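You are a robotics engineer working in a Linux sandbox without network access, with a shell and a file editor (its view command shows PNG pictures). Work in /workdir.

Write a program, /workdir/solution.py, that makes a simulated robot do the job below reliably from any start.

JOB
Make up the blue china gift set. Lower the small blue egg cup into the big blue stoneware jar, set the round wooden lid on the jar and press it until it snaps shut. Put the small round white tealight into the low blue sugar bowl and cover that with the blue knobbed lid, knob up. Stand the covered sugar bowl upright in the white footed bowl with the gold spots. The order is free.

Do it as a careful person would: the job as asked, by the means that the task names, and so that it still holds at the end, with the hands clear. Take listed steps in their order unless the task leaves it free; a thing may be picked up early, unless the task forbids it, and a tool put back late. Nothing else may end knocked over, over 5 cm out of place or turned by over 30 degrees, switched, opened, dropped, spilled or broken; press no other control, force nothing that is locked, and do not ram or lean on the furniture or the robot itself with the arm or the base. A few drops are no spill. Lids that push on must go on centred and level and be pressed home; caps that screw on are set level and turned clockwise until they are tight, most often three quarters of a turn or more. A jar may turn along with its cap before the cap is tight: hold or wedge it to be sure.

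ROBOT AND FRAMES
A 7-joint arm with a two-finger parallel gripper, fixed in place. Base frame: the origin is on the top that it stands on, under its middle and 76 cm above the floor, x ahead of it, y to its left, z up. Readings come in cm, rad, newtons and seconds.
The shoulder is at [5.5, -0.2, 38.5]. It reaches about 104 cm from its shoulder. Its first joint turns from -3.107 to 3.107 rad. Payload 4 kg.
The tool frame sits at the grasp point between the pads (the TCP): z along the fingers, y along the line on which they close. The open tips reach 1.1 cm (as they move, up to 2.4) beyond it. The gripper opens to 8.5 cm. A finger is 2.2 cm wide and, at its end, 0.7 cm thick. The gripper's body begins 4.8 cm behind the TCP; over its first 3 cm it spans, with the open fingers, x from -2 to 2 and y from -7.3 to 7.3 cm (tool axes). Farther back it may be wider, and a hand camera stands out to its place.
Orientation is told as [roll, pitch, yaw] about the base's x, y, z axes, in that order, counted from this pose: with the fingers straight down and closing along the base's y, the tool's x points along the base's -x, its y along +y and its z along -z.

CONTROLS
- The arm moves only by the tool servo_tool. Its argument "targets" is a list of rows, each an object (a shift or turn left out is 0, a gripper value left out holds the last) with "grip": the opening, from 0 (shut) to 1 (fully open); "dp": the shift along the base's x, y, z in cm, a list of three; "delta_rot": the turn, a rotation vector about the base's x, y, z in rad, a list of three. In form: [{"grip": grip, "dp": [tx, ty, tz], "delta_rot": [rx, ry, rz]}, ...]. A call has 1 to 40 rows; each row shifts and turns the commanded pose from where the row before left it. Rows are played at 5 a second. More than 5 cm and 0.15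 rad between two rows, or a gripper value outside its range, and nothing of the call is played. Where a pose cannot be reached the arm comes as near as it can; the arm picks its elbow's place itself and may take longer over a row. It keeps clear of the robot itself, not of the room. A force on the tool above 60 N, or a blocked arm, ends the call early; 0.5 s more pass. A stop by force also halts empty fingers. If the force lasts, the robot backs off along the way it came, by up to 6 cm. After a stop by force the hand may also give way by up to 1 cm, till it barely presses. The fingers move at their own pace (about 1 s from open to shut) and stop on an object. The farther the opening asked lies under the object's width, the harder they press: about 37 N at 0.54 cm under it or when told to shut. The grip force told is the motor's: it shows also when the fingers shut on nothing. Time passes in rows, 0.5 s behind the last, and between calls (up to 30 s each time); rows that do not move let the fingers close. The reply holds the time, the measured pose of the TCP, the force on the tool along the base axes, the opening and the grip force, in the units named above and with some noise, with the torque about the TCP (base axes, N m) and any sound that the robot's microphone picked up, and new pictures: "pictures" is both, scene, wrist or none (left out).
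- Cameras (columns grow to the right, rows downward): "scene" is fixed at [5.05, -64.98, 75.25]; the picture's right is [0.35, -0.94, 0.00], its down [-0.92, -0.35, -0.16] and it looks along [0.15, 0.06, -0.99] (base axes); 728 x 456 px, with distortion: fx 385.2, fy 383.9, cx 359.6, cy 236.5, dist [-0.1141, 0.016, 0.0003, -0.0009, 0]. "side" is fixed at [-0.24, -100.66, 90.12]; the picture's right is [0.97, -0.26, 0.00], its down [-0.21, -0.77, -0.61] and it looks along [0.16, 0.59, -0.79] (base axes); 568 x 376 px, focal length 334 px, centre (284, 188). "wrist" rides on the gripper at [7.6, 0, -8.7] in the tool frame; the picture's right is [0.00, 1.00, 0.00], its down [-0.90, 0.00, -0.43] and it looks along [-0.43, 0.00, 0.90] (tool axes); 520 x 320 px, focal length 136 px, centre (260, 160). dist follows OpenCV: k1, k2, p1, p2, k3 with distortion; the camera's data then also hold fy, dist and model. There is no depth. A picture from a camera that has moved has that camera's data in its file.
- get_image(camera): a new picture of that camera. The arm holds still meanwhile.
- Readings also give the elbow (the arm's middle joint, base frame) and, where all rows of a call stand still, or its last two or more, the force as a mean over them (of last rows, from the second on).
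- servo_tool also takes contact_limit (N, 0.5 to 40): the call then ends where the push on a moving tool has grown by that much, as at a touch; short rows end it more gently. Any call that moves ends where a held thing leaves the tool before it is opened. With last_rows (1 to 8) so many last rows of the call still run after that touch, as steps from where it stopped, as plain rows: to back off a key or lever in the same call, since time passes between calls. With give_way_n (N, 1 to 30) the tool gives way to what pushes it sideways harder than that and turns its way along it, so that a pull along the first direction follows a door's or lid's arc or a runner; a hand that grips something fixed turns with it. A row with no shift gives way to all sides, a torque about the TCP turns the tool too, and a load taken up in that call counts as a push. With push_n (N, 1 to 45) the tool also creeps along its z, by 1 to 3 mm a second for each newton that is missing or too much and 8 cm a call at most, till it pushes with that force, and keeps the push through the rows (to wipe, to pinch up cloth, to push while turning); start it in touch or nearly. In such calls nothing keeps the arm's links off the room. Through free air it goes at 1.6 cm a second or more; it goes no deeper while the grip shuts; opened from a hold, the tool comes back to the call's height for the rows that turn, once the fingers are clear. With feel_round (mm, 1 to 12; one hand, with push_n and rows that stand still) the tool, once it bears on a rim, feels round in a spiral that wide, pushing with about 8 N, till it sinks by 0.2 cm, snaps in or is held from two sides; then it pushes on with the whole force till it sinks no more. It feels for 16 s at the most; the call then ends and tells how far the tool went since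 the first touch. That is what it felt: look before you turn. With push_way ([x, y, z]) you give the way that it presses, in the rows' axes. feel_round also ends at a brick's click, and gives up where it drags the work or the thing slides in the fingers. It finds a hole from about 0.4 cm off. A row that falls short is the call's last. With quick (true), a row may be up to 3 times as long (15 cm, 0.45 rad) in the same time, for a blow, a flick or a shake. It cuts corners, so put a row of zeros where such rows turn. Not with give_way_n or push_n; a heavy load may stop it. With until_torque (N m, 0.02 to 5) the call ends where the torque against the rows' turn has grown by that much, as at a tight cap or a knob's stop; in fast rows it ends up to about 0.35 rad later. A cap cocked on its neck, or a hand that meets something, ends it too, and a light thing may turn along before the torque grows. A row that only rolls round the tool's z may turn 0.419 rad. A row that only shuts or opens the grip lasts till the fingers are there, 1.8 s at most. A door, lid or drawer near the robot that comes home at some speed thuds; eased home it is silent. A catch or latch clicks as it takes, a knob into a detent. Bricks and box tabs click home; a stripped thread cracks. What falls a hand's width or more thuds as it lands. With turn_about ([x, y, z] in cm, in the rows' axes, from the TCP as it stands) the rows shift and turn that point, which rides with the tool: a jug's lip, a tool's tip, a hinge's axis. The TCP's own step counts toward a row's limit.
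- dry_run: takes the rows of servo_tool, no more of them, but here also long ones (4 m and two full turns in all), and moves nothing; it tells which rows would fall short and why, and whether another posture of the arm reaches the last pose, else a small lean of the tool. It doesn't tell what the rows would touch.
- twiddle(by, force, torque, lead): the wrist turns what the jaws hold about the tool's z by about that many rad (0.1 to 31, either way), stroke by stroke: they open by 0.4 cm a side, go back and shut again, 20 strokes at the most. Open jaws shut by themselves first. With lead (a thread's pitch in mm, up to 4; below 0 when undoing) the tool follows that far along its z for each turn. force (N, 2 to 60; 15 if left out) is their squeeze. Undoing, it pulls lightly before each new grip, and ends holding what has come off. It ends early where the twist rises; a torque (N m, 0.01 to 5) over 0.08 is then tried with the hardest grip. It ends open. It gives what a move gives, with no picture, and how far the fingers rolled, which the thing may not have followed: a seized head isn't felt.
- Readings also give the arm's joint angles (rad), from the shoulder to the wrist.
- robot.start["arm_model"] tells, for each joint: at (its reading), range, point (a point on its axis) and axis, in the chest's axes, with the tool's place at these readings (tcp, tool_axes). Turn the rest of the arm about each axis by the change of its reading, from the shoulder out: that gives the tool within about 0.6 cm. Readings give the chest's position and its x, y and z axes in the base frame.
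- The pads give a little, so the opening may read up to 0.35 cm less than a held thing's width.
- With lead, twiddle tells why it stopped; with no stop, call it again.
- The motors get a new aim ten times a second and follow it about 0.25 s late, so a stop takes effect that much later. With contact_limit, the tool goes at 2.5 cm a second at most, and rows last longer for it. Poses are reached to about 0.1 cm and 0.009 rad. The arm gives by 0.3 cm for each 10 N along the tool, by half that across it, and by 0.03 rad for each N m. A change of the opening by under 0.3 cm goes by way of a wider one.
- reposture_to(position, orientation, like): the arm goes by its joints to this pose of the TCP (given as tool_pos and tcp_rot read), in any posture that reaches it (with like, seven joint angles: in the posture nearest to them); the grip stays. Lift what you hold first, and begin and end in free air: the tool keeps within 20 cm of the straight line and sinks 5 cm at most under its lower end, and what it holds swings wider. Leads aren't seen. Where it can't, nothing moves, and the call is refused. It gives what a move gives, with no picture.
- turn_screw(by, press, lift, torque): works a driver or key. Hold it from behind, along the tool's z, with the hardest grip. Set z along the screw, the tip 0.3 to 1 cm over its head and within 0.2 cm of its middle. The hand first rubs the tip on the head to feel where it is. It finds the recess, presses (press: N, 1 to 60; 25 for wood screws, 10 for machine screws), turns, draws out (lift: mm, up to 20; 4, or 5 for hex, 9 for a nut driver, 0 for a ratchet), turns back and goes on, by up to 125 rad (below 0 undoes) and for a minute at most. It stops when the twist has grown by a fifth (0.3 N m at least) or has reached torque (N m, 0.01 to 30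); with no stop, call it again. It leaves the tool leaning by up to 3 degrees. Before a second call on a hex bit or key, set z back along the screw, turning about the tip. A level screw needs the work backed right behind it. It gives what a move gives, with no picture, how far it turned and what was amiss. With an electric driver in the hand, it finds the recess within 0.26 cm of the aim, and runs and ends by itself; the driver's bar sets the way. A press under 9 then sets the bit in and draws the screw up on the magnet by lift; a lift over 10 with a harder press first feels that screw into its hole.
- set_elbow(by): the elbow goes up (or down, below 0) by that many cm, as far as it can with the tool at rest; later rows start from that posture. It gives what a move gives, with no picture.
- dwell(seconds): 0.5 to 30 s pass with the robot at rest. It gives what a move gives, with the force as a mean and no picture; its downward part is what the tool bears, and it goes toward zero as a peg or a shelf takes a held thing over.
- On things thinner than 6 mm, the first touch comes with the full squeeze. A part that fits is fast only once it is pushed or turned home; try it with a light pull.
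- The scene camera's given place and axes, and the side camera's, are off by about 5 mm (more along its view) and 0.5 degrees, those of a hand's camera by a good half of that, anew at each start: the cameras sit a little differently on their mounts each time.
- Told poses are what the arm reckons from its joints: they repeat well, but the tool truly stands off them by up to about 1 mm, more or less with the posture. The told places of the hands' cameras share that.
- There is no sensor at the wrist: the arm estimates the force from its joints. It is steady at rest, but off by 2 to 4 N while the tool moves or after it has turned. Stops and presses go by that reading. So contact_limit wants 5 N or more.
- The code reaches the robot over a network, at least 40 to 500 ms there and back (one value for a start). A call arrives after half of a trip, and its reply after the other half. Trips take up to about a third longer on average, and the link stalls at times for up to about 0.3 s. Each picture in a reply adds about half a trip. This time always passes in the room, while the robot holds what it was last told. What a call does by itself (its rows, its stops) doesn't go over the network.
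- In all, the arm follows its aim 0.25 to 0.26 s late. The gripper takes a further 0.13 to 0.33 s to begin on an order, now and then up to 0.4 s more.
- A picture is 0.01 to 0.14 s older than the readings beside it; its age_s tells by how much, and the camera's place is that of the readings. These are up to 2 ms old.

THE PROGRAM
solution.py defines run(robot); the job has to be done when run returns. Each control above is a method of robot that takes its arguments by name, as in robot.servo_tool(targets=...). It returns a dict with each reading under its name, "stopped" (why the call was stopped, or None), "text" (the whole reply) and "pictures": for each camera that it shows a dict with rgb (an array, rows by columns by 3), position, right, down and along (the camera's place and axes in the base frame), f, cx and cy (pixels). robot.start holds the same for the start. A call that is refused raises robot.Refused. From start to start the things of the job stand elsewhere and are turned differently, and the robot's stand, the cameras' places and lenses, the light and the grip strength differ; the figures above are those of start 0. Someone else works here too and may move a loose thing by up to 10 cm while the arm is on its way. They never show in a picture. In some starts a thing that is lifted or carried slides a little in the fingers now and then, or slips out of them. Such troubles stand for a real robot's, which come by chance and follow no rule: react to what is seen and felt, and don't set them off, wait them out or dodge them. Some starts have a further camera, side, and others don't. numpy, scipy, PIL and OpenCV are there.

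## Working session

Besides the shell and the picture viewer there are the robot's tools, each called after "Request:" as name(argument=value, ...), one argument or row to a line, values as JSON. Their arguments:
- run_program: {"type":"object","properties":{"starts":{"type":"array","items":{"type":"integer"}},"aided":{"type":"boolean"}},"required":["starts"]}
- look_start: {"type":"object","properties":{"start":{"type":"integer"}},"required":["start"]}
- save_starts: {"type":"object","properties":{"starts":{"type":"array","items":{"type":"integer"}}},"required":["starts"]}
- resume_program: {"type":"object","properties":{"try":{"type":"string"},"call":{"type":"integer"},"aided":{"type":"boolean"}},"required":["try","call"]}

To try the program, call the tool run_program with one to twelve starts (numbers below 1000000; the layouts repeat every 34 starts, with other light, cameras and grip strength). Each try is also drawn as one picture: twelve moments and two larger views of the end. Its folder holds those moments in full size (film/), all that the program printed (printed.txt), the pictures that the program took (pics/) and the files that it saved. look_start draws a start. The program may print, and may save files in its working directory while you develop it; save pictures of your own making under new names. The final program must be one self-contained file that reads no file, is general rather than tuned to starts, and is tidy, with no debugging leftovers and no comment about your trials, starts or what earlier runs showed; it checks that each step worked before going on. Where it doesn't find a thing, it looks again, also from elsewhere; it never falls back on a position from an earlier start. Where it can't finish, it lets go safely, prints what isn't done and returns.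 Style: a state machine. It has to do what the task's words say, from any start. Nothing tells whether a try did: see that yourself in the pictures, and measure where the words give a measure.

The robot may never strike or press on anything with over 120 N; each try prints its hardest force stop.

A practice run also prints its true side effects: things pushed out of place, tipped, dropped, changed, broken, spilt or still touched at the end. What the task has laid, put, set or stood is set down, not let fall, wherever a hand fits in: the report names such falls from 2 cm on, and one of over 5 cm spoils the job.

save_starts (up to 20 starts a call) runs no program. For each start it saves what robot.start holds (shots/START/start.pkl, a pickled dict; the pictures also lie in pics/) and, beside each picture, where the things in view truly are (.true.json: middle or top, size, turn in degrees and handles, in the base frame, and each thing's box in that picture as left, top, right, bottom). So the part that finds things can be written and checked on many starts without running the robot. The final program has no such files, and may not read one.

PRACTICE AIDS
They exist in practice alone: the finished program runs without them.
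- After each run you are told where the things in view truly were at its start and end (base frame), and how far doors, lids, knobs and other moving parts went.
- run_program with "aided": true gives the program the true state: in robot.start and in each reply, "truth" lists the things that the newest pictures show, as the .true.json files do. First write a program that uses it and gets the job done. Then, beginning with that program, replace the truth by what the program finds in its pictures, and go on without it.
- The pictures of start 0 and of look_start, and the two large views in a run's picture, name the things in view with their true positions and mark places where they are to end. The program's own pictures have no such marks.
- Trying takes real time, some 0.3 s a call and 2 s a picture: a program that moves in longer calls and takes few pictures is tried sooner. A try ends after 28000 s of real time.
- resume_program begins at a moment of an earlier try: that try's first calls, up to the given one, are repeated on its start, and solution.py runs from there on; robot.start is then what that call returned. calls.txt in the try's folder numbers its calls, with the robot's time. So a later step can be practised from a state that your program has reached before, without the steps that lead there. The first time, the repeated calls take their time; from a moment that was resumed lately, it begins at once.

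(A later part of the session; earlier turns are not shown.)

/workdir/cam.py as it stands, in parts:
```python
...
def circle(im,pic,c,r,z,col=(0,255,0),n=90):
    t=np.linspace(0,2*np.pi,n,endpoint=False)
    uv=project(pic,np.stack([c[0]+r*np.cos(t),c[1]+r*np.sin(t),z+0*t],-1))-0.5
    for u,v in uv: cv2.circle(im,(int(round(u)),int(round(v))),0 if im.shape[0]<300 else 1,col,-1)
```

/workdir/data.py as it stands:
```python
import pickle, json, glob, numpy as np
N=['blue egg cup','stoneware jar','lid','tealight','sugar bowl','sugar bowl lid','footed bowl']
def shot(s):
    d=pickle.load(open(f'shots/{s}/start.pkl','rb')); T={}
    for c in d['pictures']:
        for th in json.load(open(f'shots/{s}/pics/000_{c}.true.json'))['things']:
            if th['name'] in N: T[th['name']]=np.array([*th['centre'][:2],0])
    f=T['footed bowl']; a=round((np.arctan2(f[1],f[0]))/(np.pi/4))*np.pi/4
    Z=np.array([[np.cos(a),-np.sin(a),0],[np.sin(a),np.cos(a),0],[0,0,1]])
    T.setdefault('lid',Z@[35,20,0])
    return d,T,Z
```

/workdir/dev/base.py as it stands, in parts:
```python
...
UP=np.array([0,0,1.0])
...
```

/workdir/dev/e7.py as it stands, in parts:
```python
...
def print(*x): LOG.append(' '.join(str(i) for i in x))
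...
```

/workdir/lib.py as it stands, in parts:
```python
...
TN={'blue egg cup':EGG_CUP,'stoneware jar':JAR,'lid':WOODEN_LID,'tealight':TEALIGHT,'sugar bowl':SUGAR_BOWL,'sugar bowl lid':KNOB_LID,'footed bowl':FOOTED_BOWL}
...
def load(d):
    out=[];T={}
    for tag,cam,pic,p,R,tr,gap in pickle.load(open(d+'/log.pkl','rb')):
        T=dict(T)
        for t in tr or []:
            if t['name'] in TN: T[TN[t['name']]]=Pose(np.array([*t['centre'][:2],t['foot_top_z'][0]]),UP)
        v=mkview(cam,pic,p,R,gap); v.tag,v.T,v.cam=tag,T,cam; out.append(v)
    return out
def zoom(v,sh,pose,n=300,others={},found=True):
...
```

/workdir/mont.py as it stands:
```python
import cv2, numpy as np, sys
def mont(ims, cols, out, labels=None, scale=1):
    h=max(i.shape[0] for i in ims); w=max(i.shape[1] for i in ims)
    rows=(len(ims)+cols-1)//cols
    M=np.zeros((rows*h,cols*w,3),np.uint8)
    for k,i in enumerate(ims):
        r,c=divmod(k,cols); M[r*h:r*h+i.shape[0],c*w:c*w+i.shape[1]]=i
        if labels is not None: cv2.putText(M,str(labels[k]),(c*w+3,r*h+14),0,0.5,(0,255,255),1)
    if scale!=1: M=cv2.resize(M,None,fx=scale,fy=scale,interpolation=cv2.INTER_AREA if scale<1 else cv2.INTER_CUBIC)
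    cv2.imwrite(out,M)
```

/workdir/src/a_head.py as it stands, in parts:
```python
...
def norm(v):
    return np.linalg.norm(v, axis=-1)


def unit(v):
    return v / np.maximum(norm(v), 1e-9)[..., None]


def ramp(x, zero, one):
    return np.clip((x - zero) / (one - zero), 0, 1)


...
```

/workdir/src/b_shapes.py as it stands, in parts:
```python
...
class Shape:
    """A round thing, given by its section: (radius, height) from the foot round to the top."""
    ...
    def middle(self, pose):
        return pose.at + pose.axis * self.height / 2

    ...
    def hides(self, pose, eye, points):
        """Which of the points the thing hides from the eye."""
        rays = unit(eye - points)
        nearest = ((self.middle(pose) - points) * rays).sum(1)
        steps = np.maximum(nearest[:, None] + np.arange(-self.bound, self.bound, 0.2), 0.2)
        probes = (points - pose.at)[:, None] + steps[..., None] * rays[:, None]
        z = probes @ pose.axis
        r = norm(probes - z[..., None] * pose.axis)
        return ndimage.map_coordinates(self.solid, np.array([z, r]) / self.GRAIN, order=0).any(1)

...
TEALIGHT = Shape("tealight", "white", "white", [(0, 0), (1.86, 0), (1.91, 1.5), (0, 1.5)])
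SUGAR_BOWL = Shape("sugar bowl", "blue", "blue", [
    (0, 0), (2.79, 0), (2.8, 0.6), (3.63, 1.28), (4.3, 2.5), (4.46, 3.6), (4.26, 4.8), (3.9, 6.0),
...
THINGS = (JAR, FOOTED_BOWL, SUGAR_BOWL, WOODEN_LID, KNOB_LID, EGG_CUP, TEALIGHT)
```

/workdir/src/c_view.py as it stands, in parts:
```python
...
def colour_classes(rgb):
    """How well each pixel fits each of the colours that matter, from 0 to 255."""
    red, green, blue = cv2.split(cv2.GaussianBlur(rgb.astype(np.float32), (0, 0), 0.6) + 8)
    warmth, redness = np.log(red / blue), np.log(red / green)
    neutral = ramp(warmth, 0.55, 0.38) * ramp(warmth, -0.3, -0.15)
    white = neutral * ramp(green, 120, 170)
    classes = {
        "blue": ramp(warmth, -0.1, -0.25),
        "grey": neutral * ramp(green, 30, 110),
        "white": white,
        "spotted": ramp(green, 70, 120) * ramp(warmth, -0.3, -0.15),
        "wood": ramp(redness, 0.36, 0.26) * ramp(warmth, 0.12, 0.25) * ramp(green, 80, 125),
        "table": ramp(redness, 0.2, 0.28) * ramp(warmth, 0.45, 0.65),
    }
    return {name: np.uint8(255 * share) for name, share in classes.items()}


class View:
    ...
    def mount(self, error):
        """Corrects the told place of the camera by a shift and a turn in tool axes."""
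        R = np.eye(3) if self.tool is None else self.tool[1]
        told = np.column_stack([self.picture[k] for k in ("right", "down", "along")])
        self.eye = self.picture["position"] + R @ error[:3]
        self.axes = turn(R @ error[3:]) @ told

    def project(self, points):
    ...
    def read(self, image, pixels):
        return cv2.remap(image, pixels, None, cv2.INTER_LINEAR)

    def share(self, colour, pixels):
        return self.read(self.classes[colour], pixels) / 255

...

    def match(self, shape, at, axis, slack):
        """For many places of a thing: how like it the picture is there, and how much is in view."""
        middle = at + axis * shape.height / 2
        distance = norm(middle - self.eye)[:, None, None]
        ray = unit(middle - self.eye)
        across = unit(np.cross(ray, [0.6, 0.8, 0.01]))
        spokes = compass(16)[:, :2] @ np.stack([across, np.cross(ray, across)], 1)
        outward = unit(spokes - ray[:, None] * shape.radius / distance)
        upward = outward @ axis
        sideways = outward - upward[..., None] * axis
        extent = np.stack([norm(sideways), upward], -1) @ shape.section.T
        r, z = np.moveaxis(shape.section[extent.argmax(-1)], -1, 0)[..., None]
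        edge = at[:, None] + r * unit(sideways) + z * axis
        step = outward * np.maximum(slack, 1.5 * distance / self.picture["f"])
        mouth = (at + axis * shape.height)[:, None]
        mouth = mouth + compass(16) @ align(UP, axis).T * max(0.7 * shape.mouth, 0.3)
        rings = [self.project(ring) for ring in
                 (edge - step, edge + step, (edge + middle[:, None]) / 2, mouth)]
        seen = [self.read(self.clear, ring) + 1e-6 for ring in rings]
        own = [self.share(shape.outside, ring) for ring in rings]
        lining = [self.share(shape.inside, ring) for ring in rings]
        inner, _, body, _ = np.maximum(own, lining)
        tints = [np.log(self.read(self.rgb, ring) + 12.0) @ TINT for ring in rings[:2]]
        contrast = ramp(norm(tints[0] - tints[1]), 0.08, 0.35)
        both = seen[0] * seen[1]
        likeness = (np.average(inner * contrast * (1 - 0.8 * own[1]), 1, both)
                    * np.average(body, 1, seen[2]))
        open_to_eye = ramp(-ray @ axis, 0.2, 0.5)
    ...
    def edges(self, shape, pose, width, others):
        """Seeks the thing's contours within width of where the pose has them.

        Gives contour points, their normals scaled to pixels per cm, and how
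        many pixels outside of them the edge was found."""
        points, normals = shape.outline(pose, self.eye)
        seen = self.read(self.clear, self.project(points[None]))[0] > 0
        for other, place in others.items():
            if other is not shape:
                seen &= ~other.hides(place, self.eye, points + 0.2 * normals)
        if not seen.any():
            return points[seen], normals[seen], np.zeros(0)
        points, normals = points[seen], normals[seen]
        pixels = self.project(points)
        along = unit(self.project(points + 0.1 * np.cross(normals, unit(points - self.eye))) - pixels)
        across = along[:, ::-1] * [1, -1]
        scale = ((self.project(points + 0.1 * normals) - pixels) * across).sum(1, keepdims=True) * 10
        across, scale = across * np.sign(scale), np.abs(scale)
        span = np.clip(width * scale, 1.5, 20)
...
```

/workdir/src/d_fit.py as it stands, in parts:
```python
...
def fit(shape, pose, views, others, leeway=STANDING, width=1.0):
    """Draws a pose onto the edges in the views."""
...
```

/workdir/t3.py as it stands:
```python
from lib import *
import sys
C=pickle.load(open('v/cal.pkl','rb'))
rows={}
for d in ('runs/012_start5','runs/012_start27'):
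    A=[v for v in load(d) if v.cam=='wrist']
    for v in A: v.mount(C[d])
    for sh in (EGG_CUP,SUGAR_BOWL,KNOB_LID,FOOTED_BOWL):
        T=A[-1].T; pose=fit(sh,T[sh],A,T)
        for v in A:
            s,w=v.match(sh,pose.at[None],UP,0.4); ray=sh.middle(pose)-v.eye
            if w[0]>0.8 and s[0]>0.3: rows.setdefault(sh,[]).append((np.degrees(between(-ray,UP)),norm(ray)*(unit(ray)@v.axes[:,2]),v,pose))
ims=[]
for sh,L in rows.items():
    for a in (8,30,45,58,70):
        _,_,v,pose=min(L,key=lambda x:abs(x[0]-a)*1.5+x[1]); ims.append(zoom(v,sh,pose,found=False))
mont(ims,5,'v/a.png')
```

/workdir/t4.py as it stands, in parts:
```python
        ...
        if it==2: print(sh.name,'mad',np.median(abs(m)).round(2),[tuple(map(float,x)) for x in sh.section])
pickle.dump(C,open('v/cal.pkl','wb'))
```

View /workdir/v/a.png

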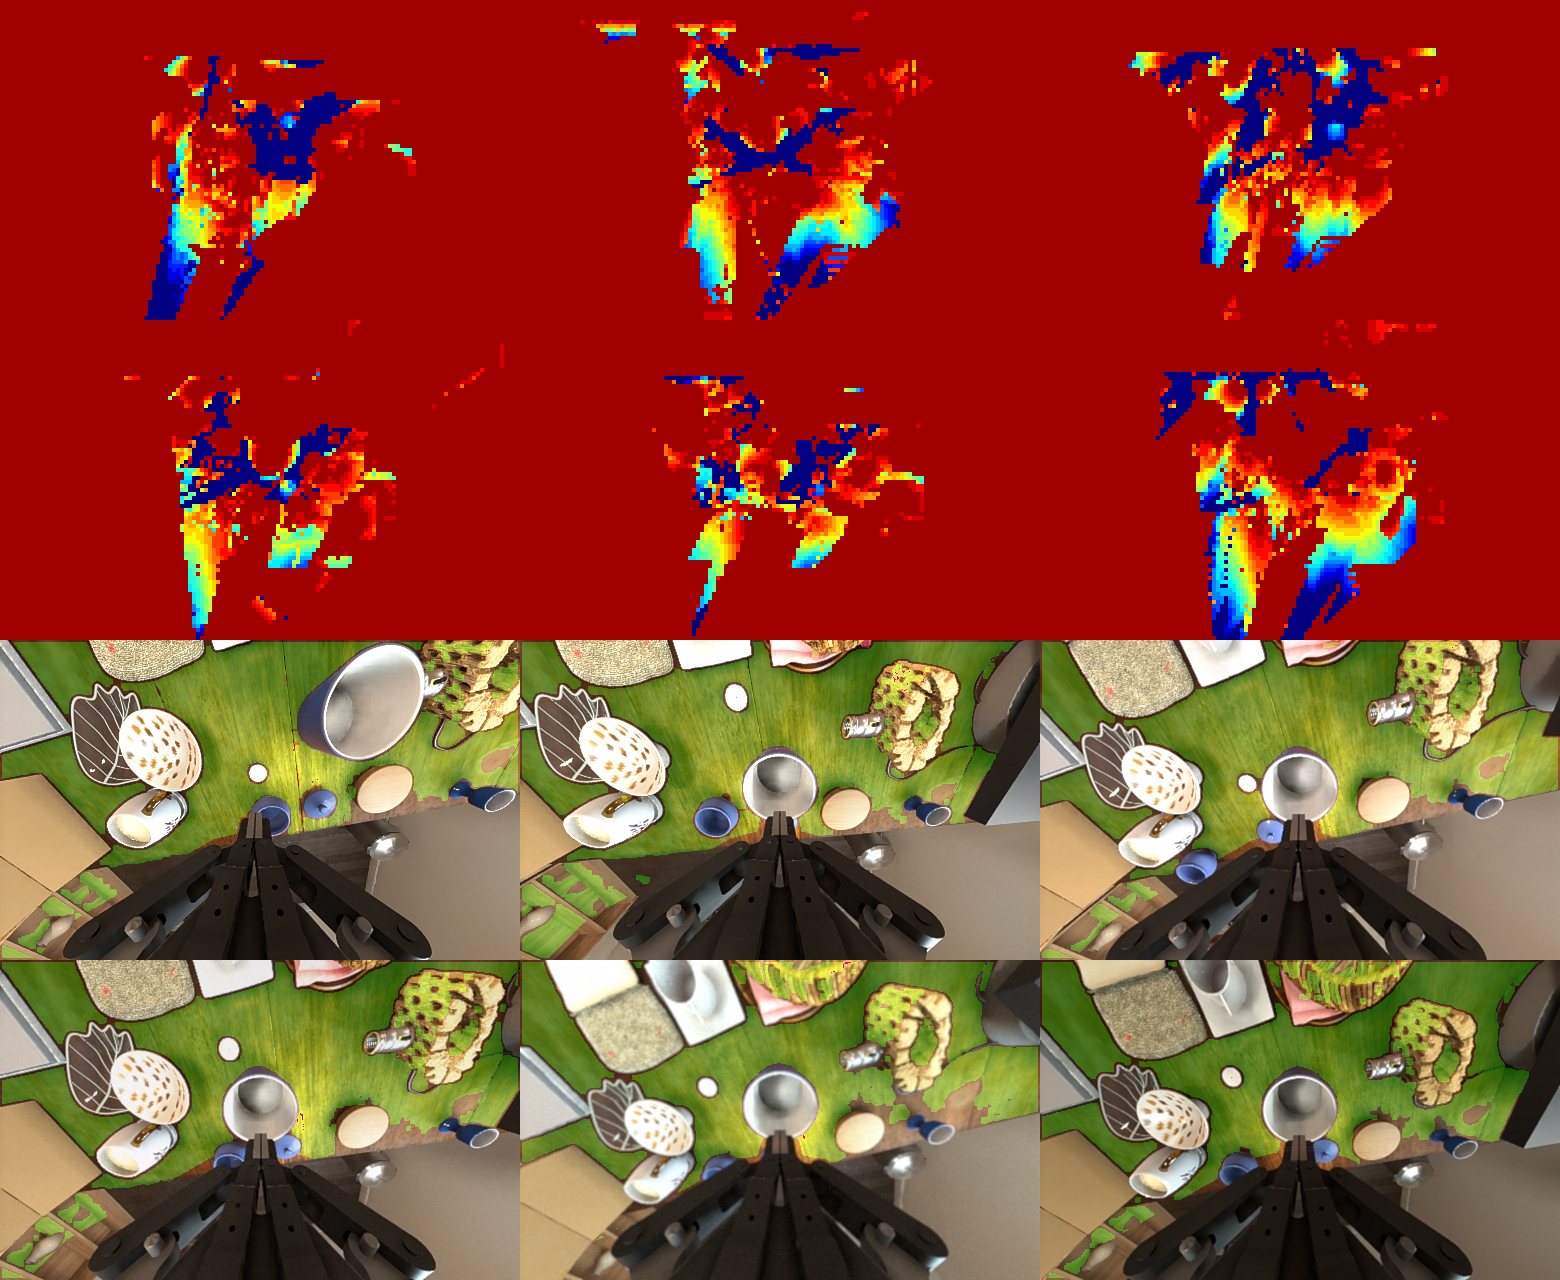

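```bash
cd /workdir && cat > t5.py <<'E'
from lib import *
import data
def bare(v):
    g=np.log(cv2.GaussianBlur(v.rgb[...,1].astype(np.float32),(0,0),0.7)+25)
    k=np.ones((3,3),np.uint8)
    gr=cv2.morphologyEx(g,cv2.MORPH_GRADIENT,k)
    t=cv2.erode(np.float32(v.classes['table']>60),k)
    t2=cv2.erode(t,k)
    rough=cv2.blur(gr*t2,(9,9))/(cv2.blur(t2,(9,9))+1e-6)
    m=((t>0)&(rough<0.17)).astype(np.uint8)
    m=cv2.morphologyEx(m,cv2.MORPH_OPEN,np.ones((5,5),np.uint8))*v.clear
    n,lab,st,_=cv2.connectedComponentsWithStats(m)
    return m*(st[:,4]>300)[lab]
ims=[];im2=[]
for d in sorted(glob.glob('runs/012*')):
    V=[v for v in load(d) if v.tag in('survey','start') and v.cam!='side']; _,T,Z=data.shot(int(d.split('start')[1]))
    X,Y=np.meshgrid(np.arange(-10,120),np.arange(40,-40,-1)); P=np.stack([X,Y,0*X],-1)@Z.T
    B=[bare(v) for v in V]; zs=np.arange(0,19)
    px=[[v.project(P+UP*z) for v in V] for z in zs]
    votes=np.array([sum(v.read(b,q) for v,b,q in zip(V,B,p)) for p in px])
    seen=np.array([sum(v.read(v.clear,q) for v,b,q in zip(V,B,p)) for p in px])
    free=votes>=np.maximum(1,0.2*seen)
    free=free[:-2]&free[1:-1]&free[2:]; free[-1]=True
    H=free.argmax(0)
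    for n,c in T.items(): H[norm(P-c)<TN[n].radius+1.2]=0
    H=ndimage.grey_opening(H,3)
    ims.append(cv2.resize(cv2.applyColorMap(np.uint8(H*13),cv2.COLORMAP_JET),None,fx=4,fy=4,interpolation=0))
    for n,c in T.items():
        c=Z.T@c; cv2.circle(ims[-1],(int((c[0]+10.5)*4),int((40.5-c[1])*4)),int(TN[n].radius*4),(255,255,255))
    v=V[4]; i=v.rgb[:,:,::-1].copy(); i[B[4]>0,1]+=70; im2.append(i)
mont(ims+im2[3:],3,'v/a.png')
E
python t5.py
```

```text
(no output)
```

View /workdir/v/a.png

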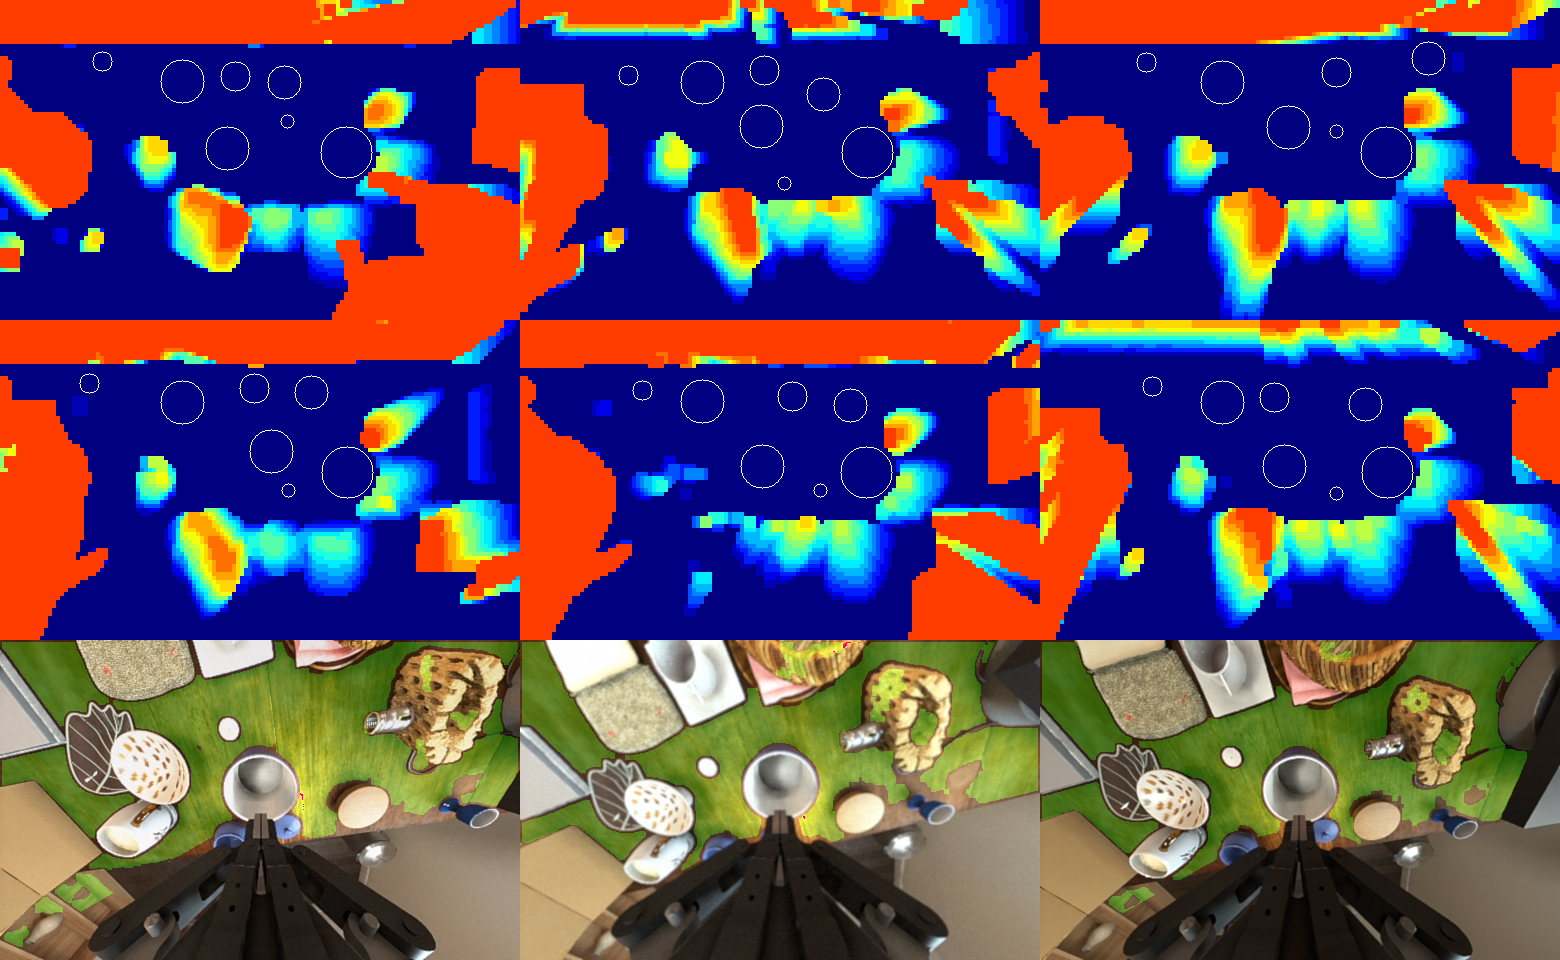

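```bash
cd /workdir && python - <<'E'
s=open('src/c_view.py').read()
s=s.replace('''    def match(self, shape, at, axis, slack):''','''    def sees(self, points, others):
        """Which of the points are in the picture and not behind the hand or one of the others."""
        seen = self.read(self.clear, self.project(points)) > 0
        for other, pose in others.items():
            seen &= ~other.hides(pose, self.eye, points.reshape(-1, 3)).reshape(seen.shape)
        return seen

    def match(self, shape, at, axis, slack, others):''')
s=s.replace('''        rings = [self.project(ring) for ring in
                 (edge - step, edge + step, (edge + middle[:, None]) / 2, mouth)]
        seen = [self.read(self.clear, ring) + 1e-6 for ring in rings]
''','''        rings = edge - step, edge + step, (edge + middle[:, None]) / 2, mouth
        seen = [self.sees(ring, others) + 1e-6 for ring in rings]
        rings = [self.project(ring) for ring in rings]
''')
s=s.replace('''        seen = self.read(self.clear, self.project(points[None]))[0] > 0
        for other, place in others.items():
            if other is not shape:
                seen &= ~other.hides(place, self.eye, points + 0.2 * normals)
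''','''        seen = self.sees((points + 0.2 * normals)[None], others)[0]
''')
s=s.replace('''    classes = {
        "blue": ramp(warmth, -0.1, -0.25),
        "grey": neutral * ramp(green, 30, 110),
        "white": white,
''','''    classes = {
        "blue": ramp(warmth, -0.1, -0.25),
        "grey": neutral * ramp(green, 30, 110),
        "white": white,
        "blue or white": np.maximum(ramp(warmth, -0.1, -0.25), ramp(warmth, 0.55, 0.38) * ramp(green, 50, 100)),
''')
open('src/c_view.py','w').write(s)
s=open('src/b_shapes.py').read()
s=s.replace('Shape("sugar bowl", "blue", "blue"','Shape("sugar bowl", "blue", "blue or white"')
s=s.replace('''        rays = unit(eye - points)
        nearest = ((self.middle(pose) - points) * rays).sum(1)
''','''        rays = unit(eye - points)
        if norm(np.cross(self.middle(pose) - points, rays)).min() > self.bound:
            return np.zeros(len(points), bool)
        nearest = ((self.middle(pose) - points) * rays).sum(1)
''')
open('src/b_shapes.py','w').write(s)
E
cat >> src/d_fit.py <<'E'

def coarse_match(shape, at, axis, views):
    """How like the thing the views are at each of many places, from 0 to 1."""
    total, weight = np.zeros(len(at)), np.full(len(at), 0.2)
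    for view in views:
        likeness, seen = np.hstack([view.match(shape, part, axis, 0.8, {})
                                    for part in np.array_split(at, len(at) // 4000 + 1)])
        total += ramp(seen, 0.3, 0.9) * likeness
        weight += ramp(seen, 0.3, 0.9)
    return total / weight


def merit(shape, pose, views, others):
    """How well colours and edges of the views bear out the pose, from 0 to 1."""
    total, weight = 0, 0.1
    for view in views:
        (likeness,), (seen,) = view.match(shape, pose.at[None], pose.axis, 0.35, others)
        if seen > 0.25:
            _, _, miss = view.edges(shape, pose, 0.5, others)
            support = (np.abs(miss) < 0.7).sum() / (len(miss) + 2)
            total += ramp(seen, 0.25, 0.8) * likeness * ramp(support, 0.1, 0.8)
            weight += ramp(seen, 0.25, 0.8)
    return total / weight


def peaks(at, scores, count):
    """The best few places that lie apart from one another."""
    scores = scores.copy()
    while count and scores.max(initial=0) > 0.1:
        best = scores.argmax()
        yield best
        scores[norm(at - at[best]) < 3] = 0
        count -= 1

E
cat > t1.py <<'E'
from lib import *
import data,sys
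def search(sh,views,O,step=1.0):
    g=np.arange(-100,100,step); X,Y=np.meshgrid(g+6,g); at=np.stack([X,Y,0*X],-1)
    hit=seen=0
    for v in views:
        px=v.project(at+UP*sh.height*.6); c=v.read(v.clear,px)*(norm(at-v.eye)<70); seen=seen+c; hit=hit+c*np.maximum(v.share(sh.outside,px),v.share(sh.inside,px))
    at=at[(hit>0.4*seen)&(norm(at-[6,0,0])<100)]
    if not len(at): return []
    s=coarse_match(sh,at,UP,views)
    return [(merit(sh,p,views,O),p) for i in peaks(at,s,5) for p in [fit(sh,Pose(at[i],UP),views,O)]]
def rep(tag,views,T):
    o=[]
    for sh in THINGS:
        if sh not in T: continue
        L=search(sh,views,{k:v for k,v in T.items() if k is not sh})
        a=max([m for m,p in L if norm(p.at-T[sh].at)<1.2],default=0); b=max([m for m,p in L if norm(p.at-T[sh].at)>=1.2],default=0)
        o.append('%.2f/%.2f%s'%(a,b,'!' if b>a and b>.3 else ' '))
    print(tag,' | '.join(o))
print([s.name for s in THINGS])
t=time.time();C=pickle.load(open('v/cal.pkl','rb'))
for d in sorted(glob.glob('runs/012*')):
    A=[v for v in load(d) if v.cam=='wrist']; V=[v for v in A if v.tag=='survey']
    if sys.argv[1]=='a': rep(d[-2:]+' raw',V,V[-1].T)
    for v in A: v.mount(C[d])
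    if sys.argv[1]=='a': rep(d[-2:]+' cal',V,V[-1].T)
    else:
        for v in A[9::3]: rep(d[-2:]+' %-12s'%v.tag[-12:],[v],v.T)
print(time.time()-t)
E
python t1.py a & python t1.py b > v/b.txt; wait; cat v/b.txt
```

```text
['jar', 'footed bowl', 'sugar bowl', 'wooden lid', 'knobbed lid', 'egg cup', 'tealight']
14 raw 0.23/0.06  | 0.27/0.23  | 0.34/0.14  | 0.25/0.16  | 0.50/0.03  | 0.35/0.10  | 0.17/0.24 
14 cal 0.57/0.04  | 0.85/0.18  | 0.89/0.11  | 0.50/0.16  | 0.83/0.00  | 0.63/0.06  | 0.63/0.31 
22 raw 0.26/0.03  | 0.23/0.29  | 0.57/0.09  | 0.46/0.09  | 0.32/0.10  | 0.53/0.15  | 0.48/0.36 
22 cal 0.54/0.09  | 0.78/0.17  | 0.89/0.08  | 0.68/0.13  | 0.67/0.00  | 0.59/0.09  | 0.58/0.34 
27 raw 0.20/0.06  | 0.36/0.10  | 0.50/0.11  | 0.40/0.11  | 0.61/0.00  | 0.52/0.09  | 0.46/0.27 
27 cal 0.49/0.05  | 0.84/0.08  | 0.86/0.07  | 0.63/0.11  | 0.68/0.00  | 0.69/0.08  | 0.68/0.28 
t3 raw 0.53/0.21  | 0.66/0.18  | 0.74/0.07  | 0.52/0.21  | 0.60/0.00  | 0.73/0.08  | 0.49/0.45 
t3 cal 0.59/0.08  | 0.79/0.24  | 0.89/0.16  | 0.58/0.22  | 0.67/0.00  | 0.75/0.07  | 0.59/0.49 
30 raw 0.17/0.08  | 0.35/0.12  | 0.43/0.11  | 0.28/0.07  | 0.14/0.01  | 0.50/0.08  | 0.32/0.41!
30 cal 0.45/0.04  | 0.68/0.15  | 0.86/0.17  | 0.65/0.08  | 0.69/0.00  | 0.74/0.08  | 0.60/0.44 
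t5 raw 0.24/0.06  | 0.49/0.21  | 0.61/0.21  | 0.39/0.10  | 0.56/0.00  | 0.39/0.09  | 0.19/0.30 
t5 cal 0.32/0.07  | 0.88/0.17  | 0.85/0.24  | 0.78/0.08  | 0.85/0.01  | 0.54/0.08  | 0.46/0.32 
58.1092324256897
['jar', 'footed bowl', 'sugar bowl', 'wooden lid', 'knobbed lid', 'egg cup', 'tealight']
14 blue egg cup 0.00/0.06  | 0.00/0.11  | 0.00/0.06  | 0.00/0.04  | 0.00/0.00  | 0.76/0.05  | 0.00/0.07 
14 near lid     0.81/0.09  | 0.00/0.14  | 0.00/0.37! | 0.91/0.09  | 0.67/0.00  | 0.00/0.00  | 0.00/0.19 
14 ear tealight 0.75/0.09  | 0.00/0.15  | 0.48/0.17  | 0.00/0.00  | 0.72/0.00  | 0.00/0.06  | 0.57/0.07 
14 gar bowl lid 0.67/0.05  | 0.00/0.06  | 0.75/0.40  | 0.00/0.07  | 0.71/0.00  | 0.00/0.01  | 0.21/0.24 
14  footed bowl 0.00/0.04  | 0.65/0.20  | 0.00/0.07  | 0.00/0.12  | 0.00/0.00  | 0.00/0.16  | 0.21/0.11 
22 toneware jar 0.83/0.03  | 0.00/0.26  | 0.00/0.07  | 0.10/0.08  | 0.65/0.00  | 0.00/0.11  | 0.33/0.36!
22 near lid     0.00/0.00  | 0.00/0.19  | 0.00/0.03  | 0.91/0.09  | 0.84/0.02  | 0.73/0.08  | 0.00/0.36!
22 r sugar bowl 0.00/0.05  | 0.51/0.11  | 0.67/0.06  | 0.00/0.09  | 0.85/0.00  | 0.00/0.05  | 0.00/0.28 
22 gar bowl lid 0.00/0.00  | 0.00/0.06  | 0.00/0.05  | 0.65/0.09  | 0.70/0.02  | 0.00/0.02  | 0.00/0.33!
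27 blue egg cup 0.00/0.03  | 0.00/0.21  | 0.00/0.05  | 0.00/0.00  | 0.00/0.00  | 0.80/0.06  | 0.00/0.25 
27 near lid     0.00/0.08  | 0.00/0.10  | 0.00/0.15  | 0.91/0.03  | 0.00/0.00  | 0.00/0.05  | 0.00/0.38!
27 ear tealight 0.53/0.04  | 0.44/0.11  | 0.00/0.31! | 0.00/0.00  | 0.00/0.00  | 0.00/0.01  | 0.61/0.21 
27 gar bowl lid 0.00/0.07  | 0.34/0.12  | 0.00/0.00  | 0.00/0.09  | 0.73/0.00  | 0.00/0.00  | 0.24/0.30 
27  footed bowl 0.00/0.07  | 0.75/0.18  | 0.00/0.06  | 0.00/0.19  | 0.00/0.00  | 0.00/0.16  | 0.21/0.13 
t3 blue egg cup 0.00/0.06  | 0.00/0.07  | 0.00/0.06  | 0.00/0.10  | 0.00/0.00  | 0.76/0.08  | 0.00/0.35!
t3 near lid     0.00/0.03  | 0.00/0.16  | 0.00/0.04  | 0.91/0.11  | 0.00/0.00  | 0.00/0.06  | 0.00/0.36!
t3 ear tealight 0.52/0.01  | 0.59/0.09  | 0.00/0.06  | 0.00/0.07  | 0.00/0.00  | 0.00/0.08  | 0.11/0.42!
t3 gar bowl lid 0.60/0.20  | 0.00/0.33! | 0.00/0.41! | 0.00/0.15  | 0.63/0.00  | 0.00/0.17  | 0.00/0.35!
t3  footed bowl 0.64/0.04  | 0.72/0.28  | 0.00/0.40! | 0.00/0.21  | 0.00/0.00  | 0.00/0.03  | 0.13/0.41!
30 blue egg cup 0.00/0.04  | 0.00/0.11  | 0.00/0.05  | 0.89/0.06  | 0.00/0.00  | 0.78/0.04  | 0.00/0.23 
30 near lid     0.80/0.03  | 0.00/0.08  | 0.00/0.11  | 0.90/0.09  | 0.00/0.00  | 0.00/0.06  | 0.00/0.24 
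30 ear tealight 0.59/0.01  | 0.68/0.16  | 0.00/0.02  | 0.00/0.00  | 0.00/0.00  | 0.00/0.00  | 0.45/0.31 
30 gar bowl lid 0.67/0.03  | 0.00/0.18  | 0.87/0.13  | 0.00/0.07  | 0.76/0.00  | 0.00/0.00  | 0.14/0.25 
30  footed bowl 0.00/0.05  | 0.63/0.16  | 0.61/0.01  | 0.00/0.11  | 0.00/0.00  | 0.00/0.12  | 0.32/0.22 
t5 blue egg cup 0.00/0.00  | 0.00/0.00  | 0.00/0.02  | 0.00/0.02  | 0.00/0.00  | 0.72/0.04  | 0.00/0.00 
t5 near lid     0.80/0.00  | 0.00/0.03  | 0.00/0.23  | 0.91/0.02  | 0.68/0.00  | 0.00/0.00  | 0.00/0.14 
t5 ear tealight 0.00/0.07  | 0.86/0.10  | 0.00/0.11  | 0.00/0.00  | 0.00/0.00  | 0.00/0.09  | 0.19/0.30 
t5 gar bowl lid 0.70/0.09  | 0.00/0.00  | 0.00/0.44! | 0.00/0.00  | 0.69/0.00  | 0.00/0.00  | 0.06/0.16 
t5  footed bowl 0.00/0.08  | 0.70/0.13  | 0.00/0.10  | 0.00/0.16  | 0.00/0.00  | 0.00/0.15  | 0.14/0.12 
18.19120979309082
```

```bash
cd /workdir && sed -i 's/for sh in (EGG_CUP,SUGAR_BOWL,KNOB_LID,FOOTED_BOWL)/for sh in (TEALIGHT,JAR,WOODEN_LID)/; s/found=False/found=True/; s/ and s\[0\]>0.3/ and s[0]>0.05 and norm(v.T[sh].at-T[sh].at)<.2/; s/fit(sh,T\[sh\],A,T)/fit(sh,T[sh],A,{})/' t3.py && cat >> t3.py <<'E'
for d,tag,sh in (('0','after tealight',TEALIGHT),('2','after tealight',TEALIGHT),('0','after blue egg cup',EGG_CUP),('0','after sugar bowl lid',KNOB_LID),('0','after sugar bowl',SUGAR_BOWL)):
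    for dd in sorted(glob.glob('runs/01[01]_start*'))[int(d):]:
        V=[v for v in load(dd) if v.tag==tag]
        if V: ims.append(zoom(V[0],sh,V[0].T[sh])); break
mont(ims,5,'v/a.png')
E
python t3.py
```

```text
Traceback (most recent call last):
  File "/workdir/t3.py", line 11, in <module>
    s,w=v.match(sh,pose.at[None],UP,0.4); ray=sh.middle(pose)-v.eye
        ~~~~~~~^^^^^^^^^^^^^^^^^^^^^^^^^
TypeError: View.match() missing 1 required positional argument: 'others'
```

View /workdir/v/a.png

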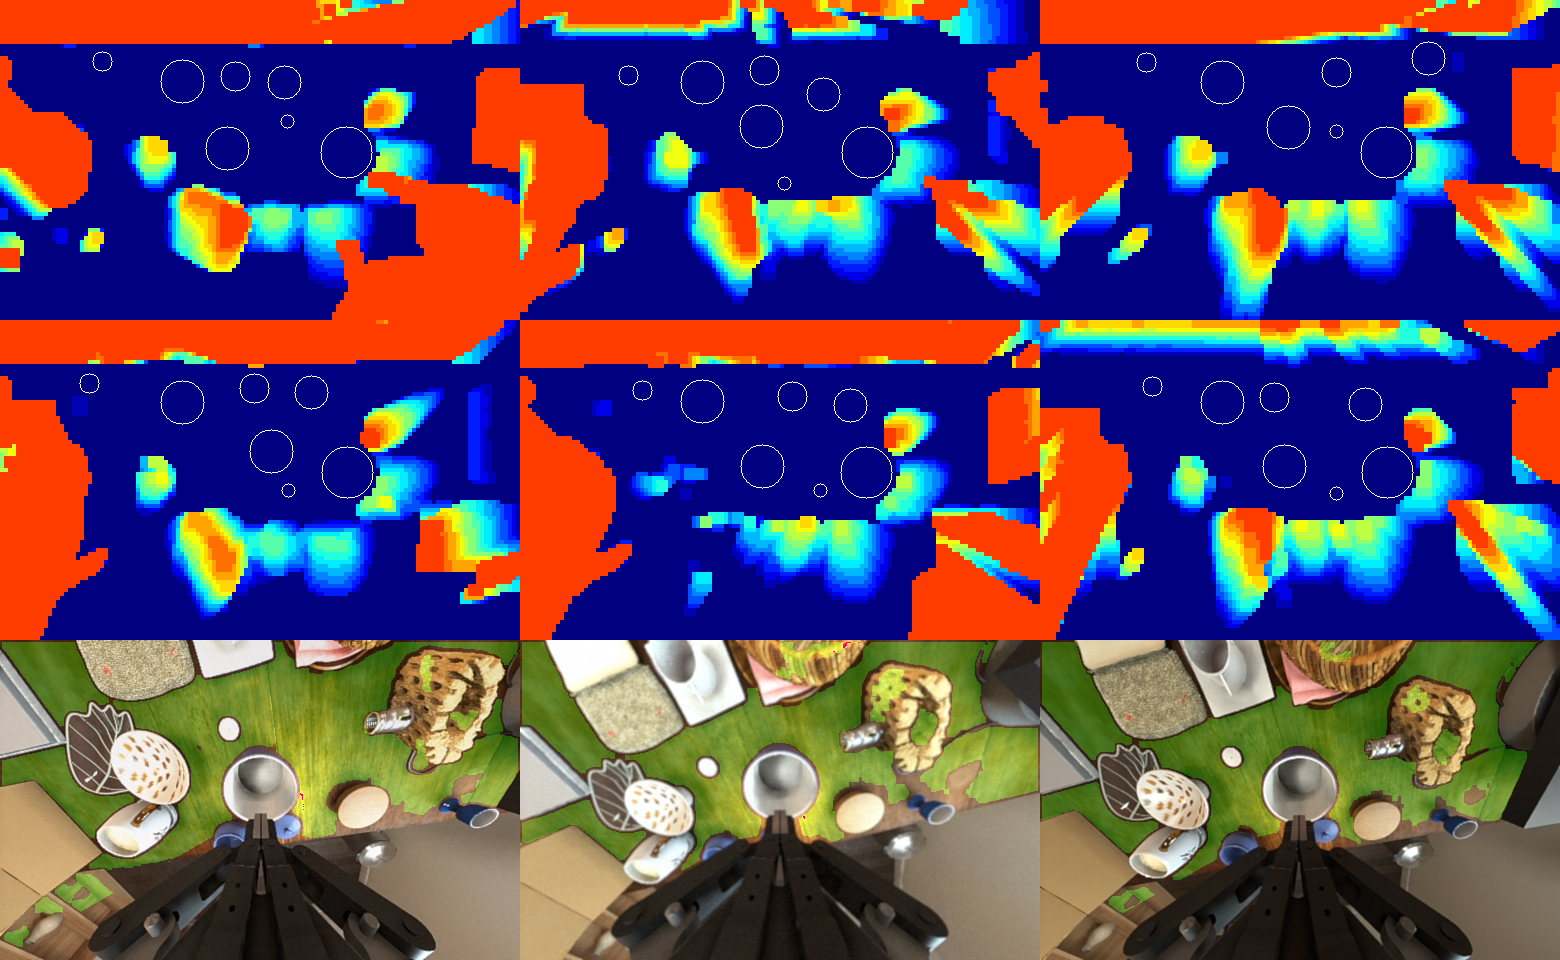

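```bash
cd /workdir && sed -i 's/UP,0.4)/UP,0.4,{})/' t3.py && rm v/a.png && python t3.py
```

```text
(no output)
```

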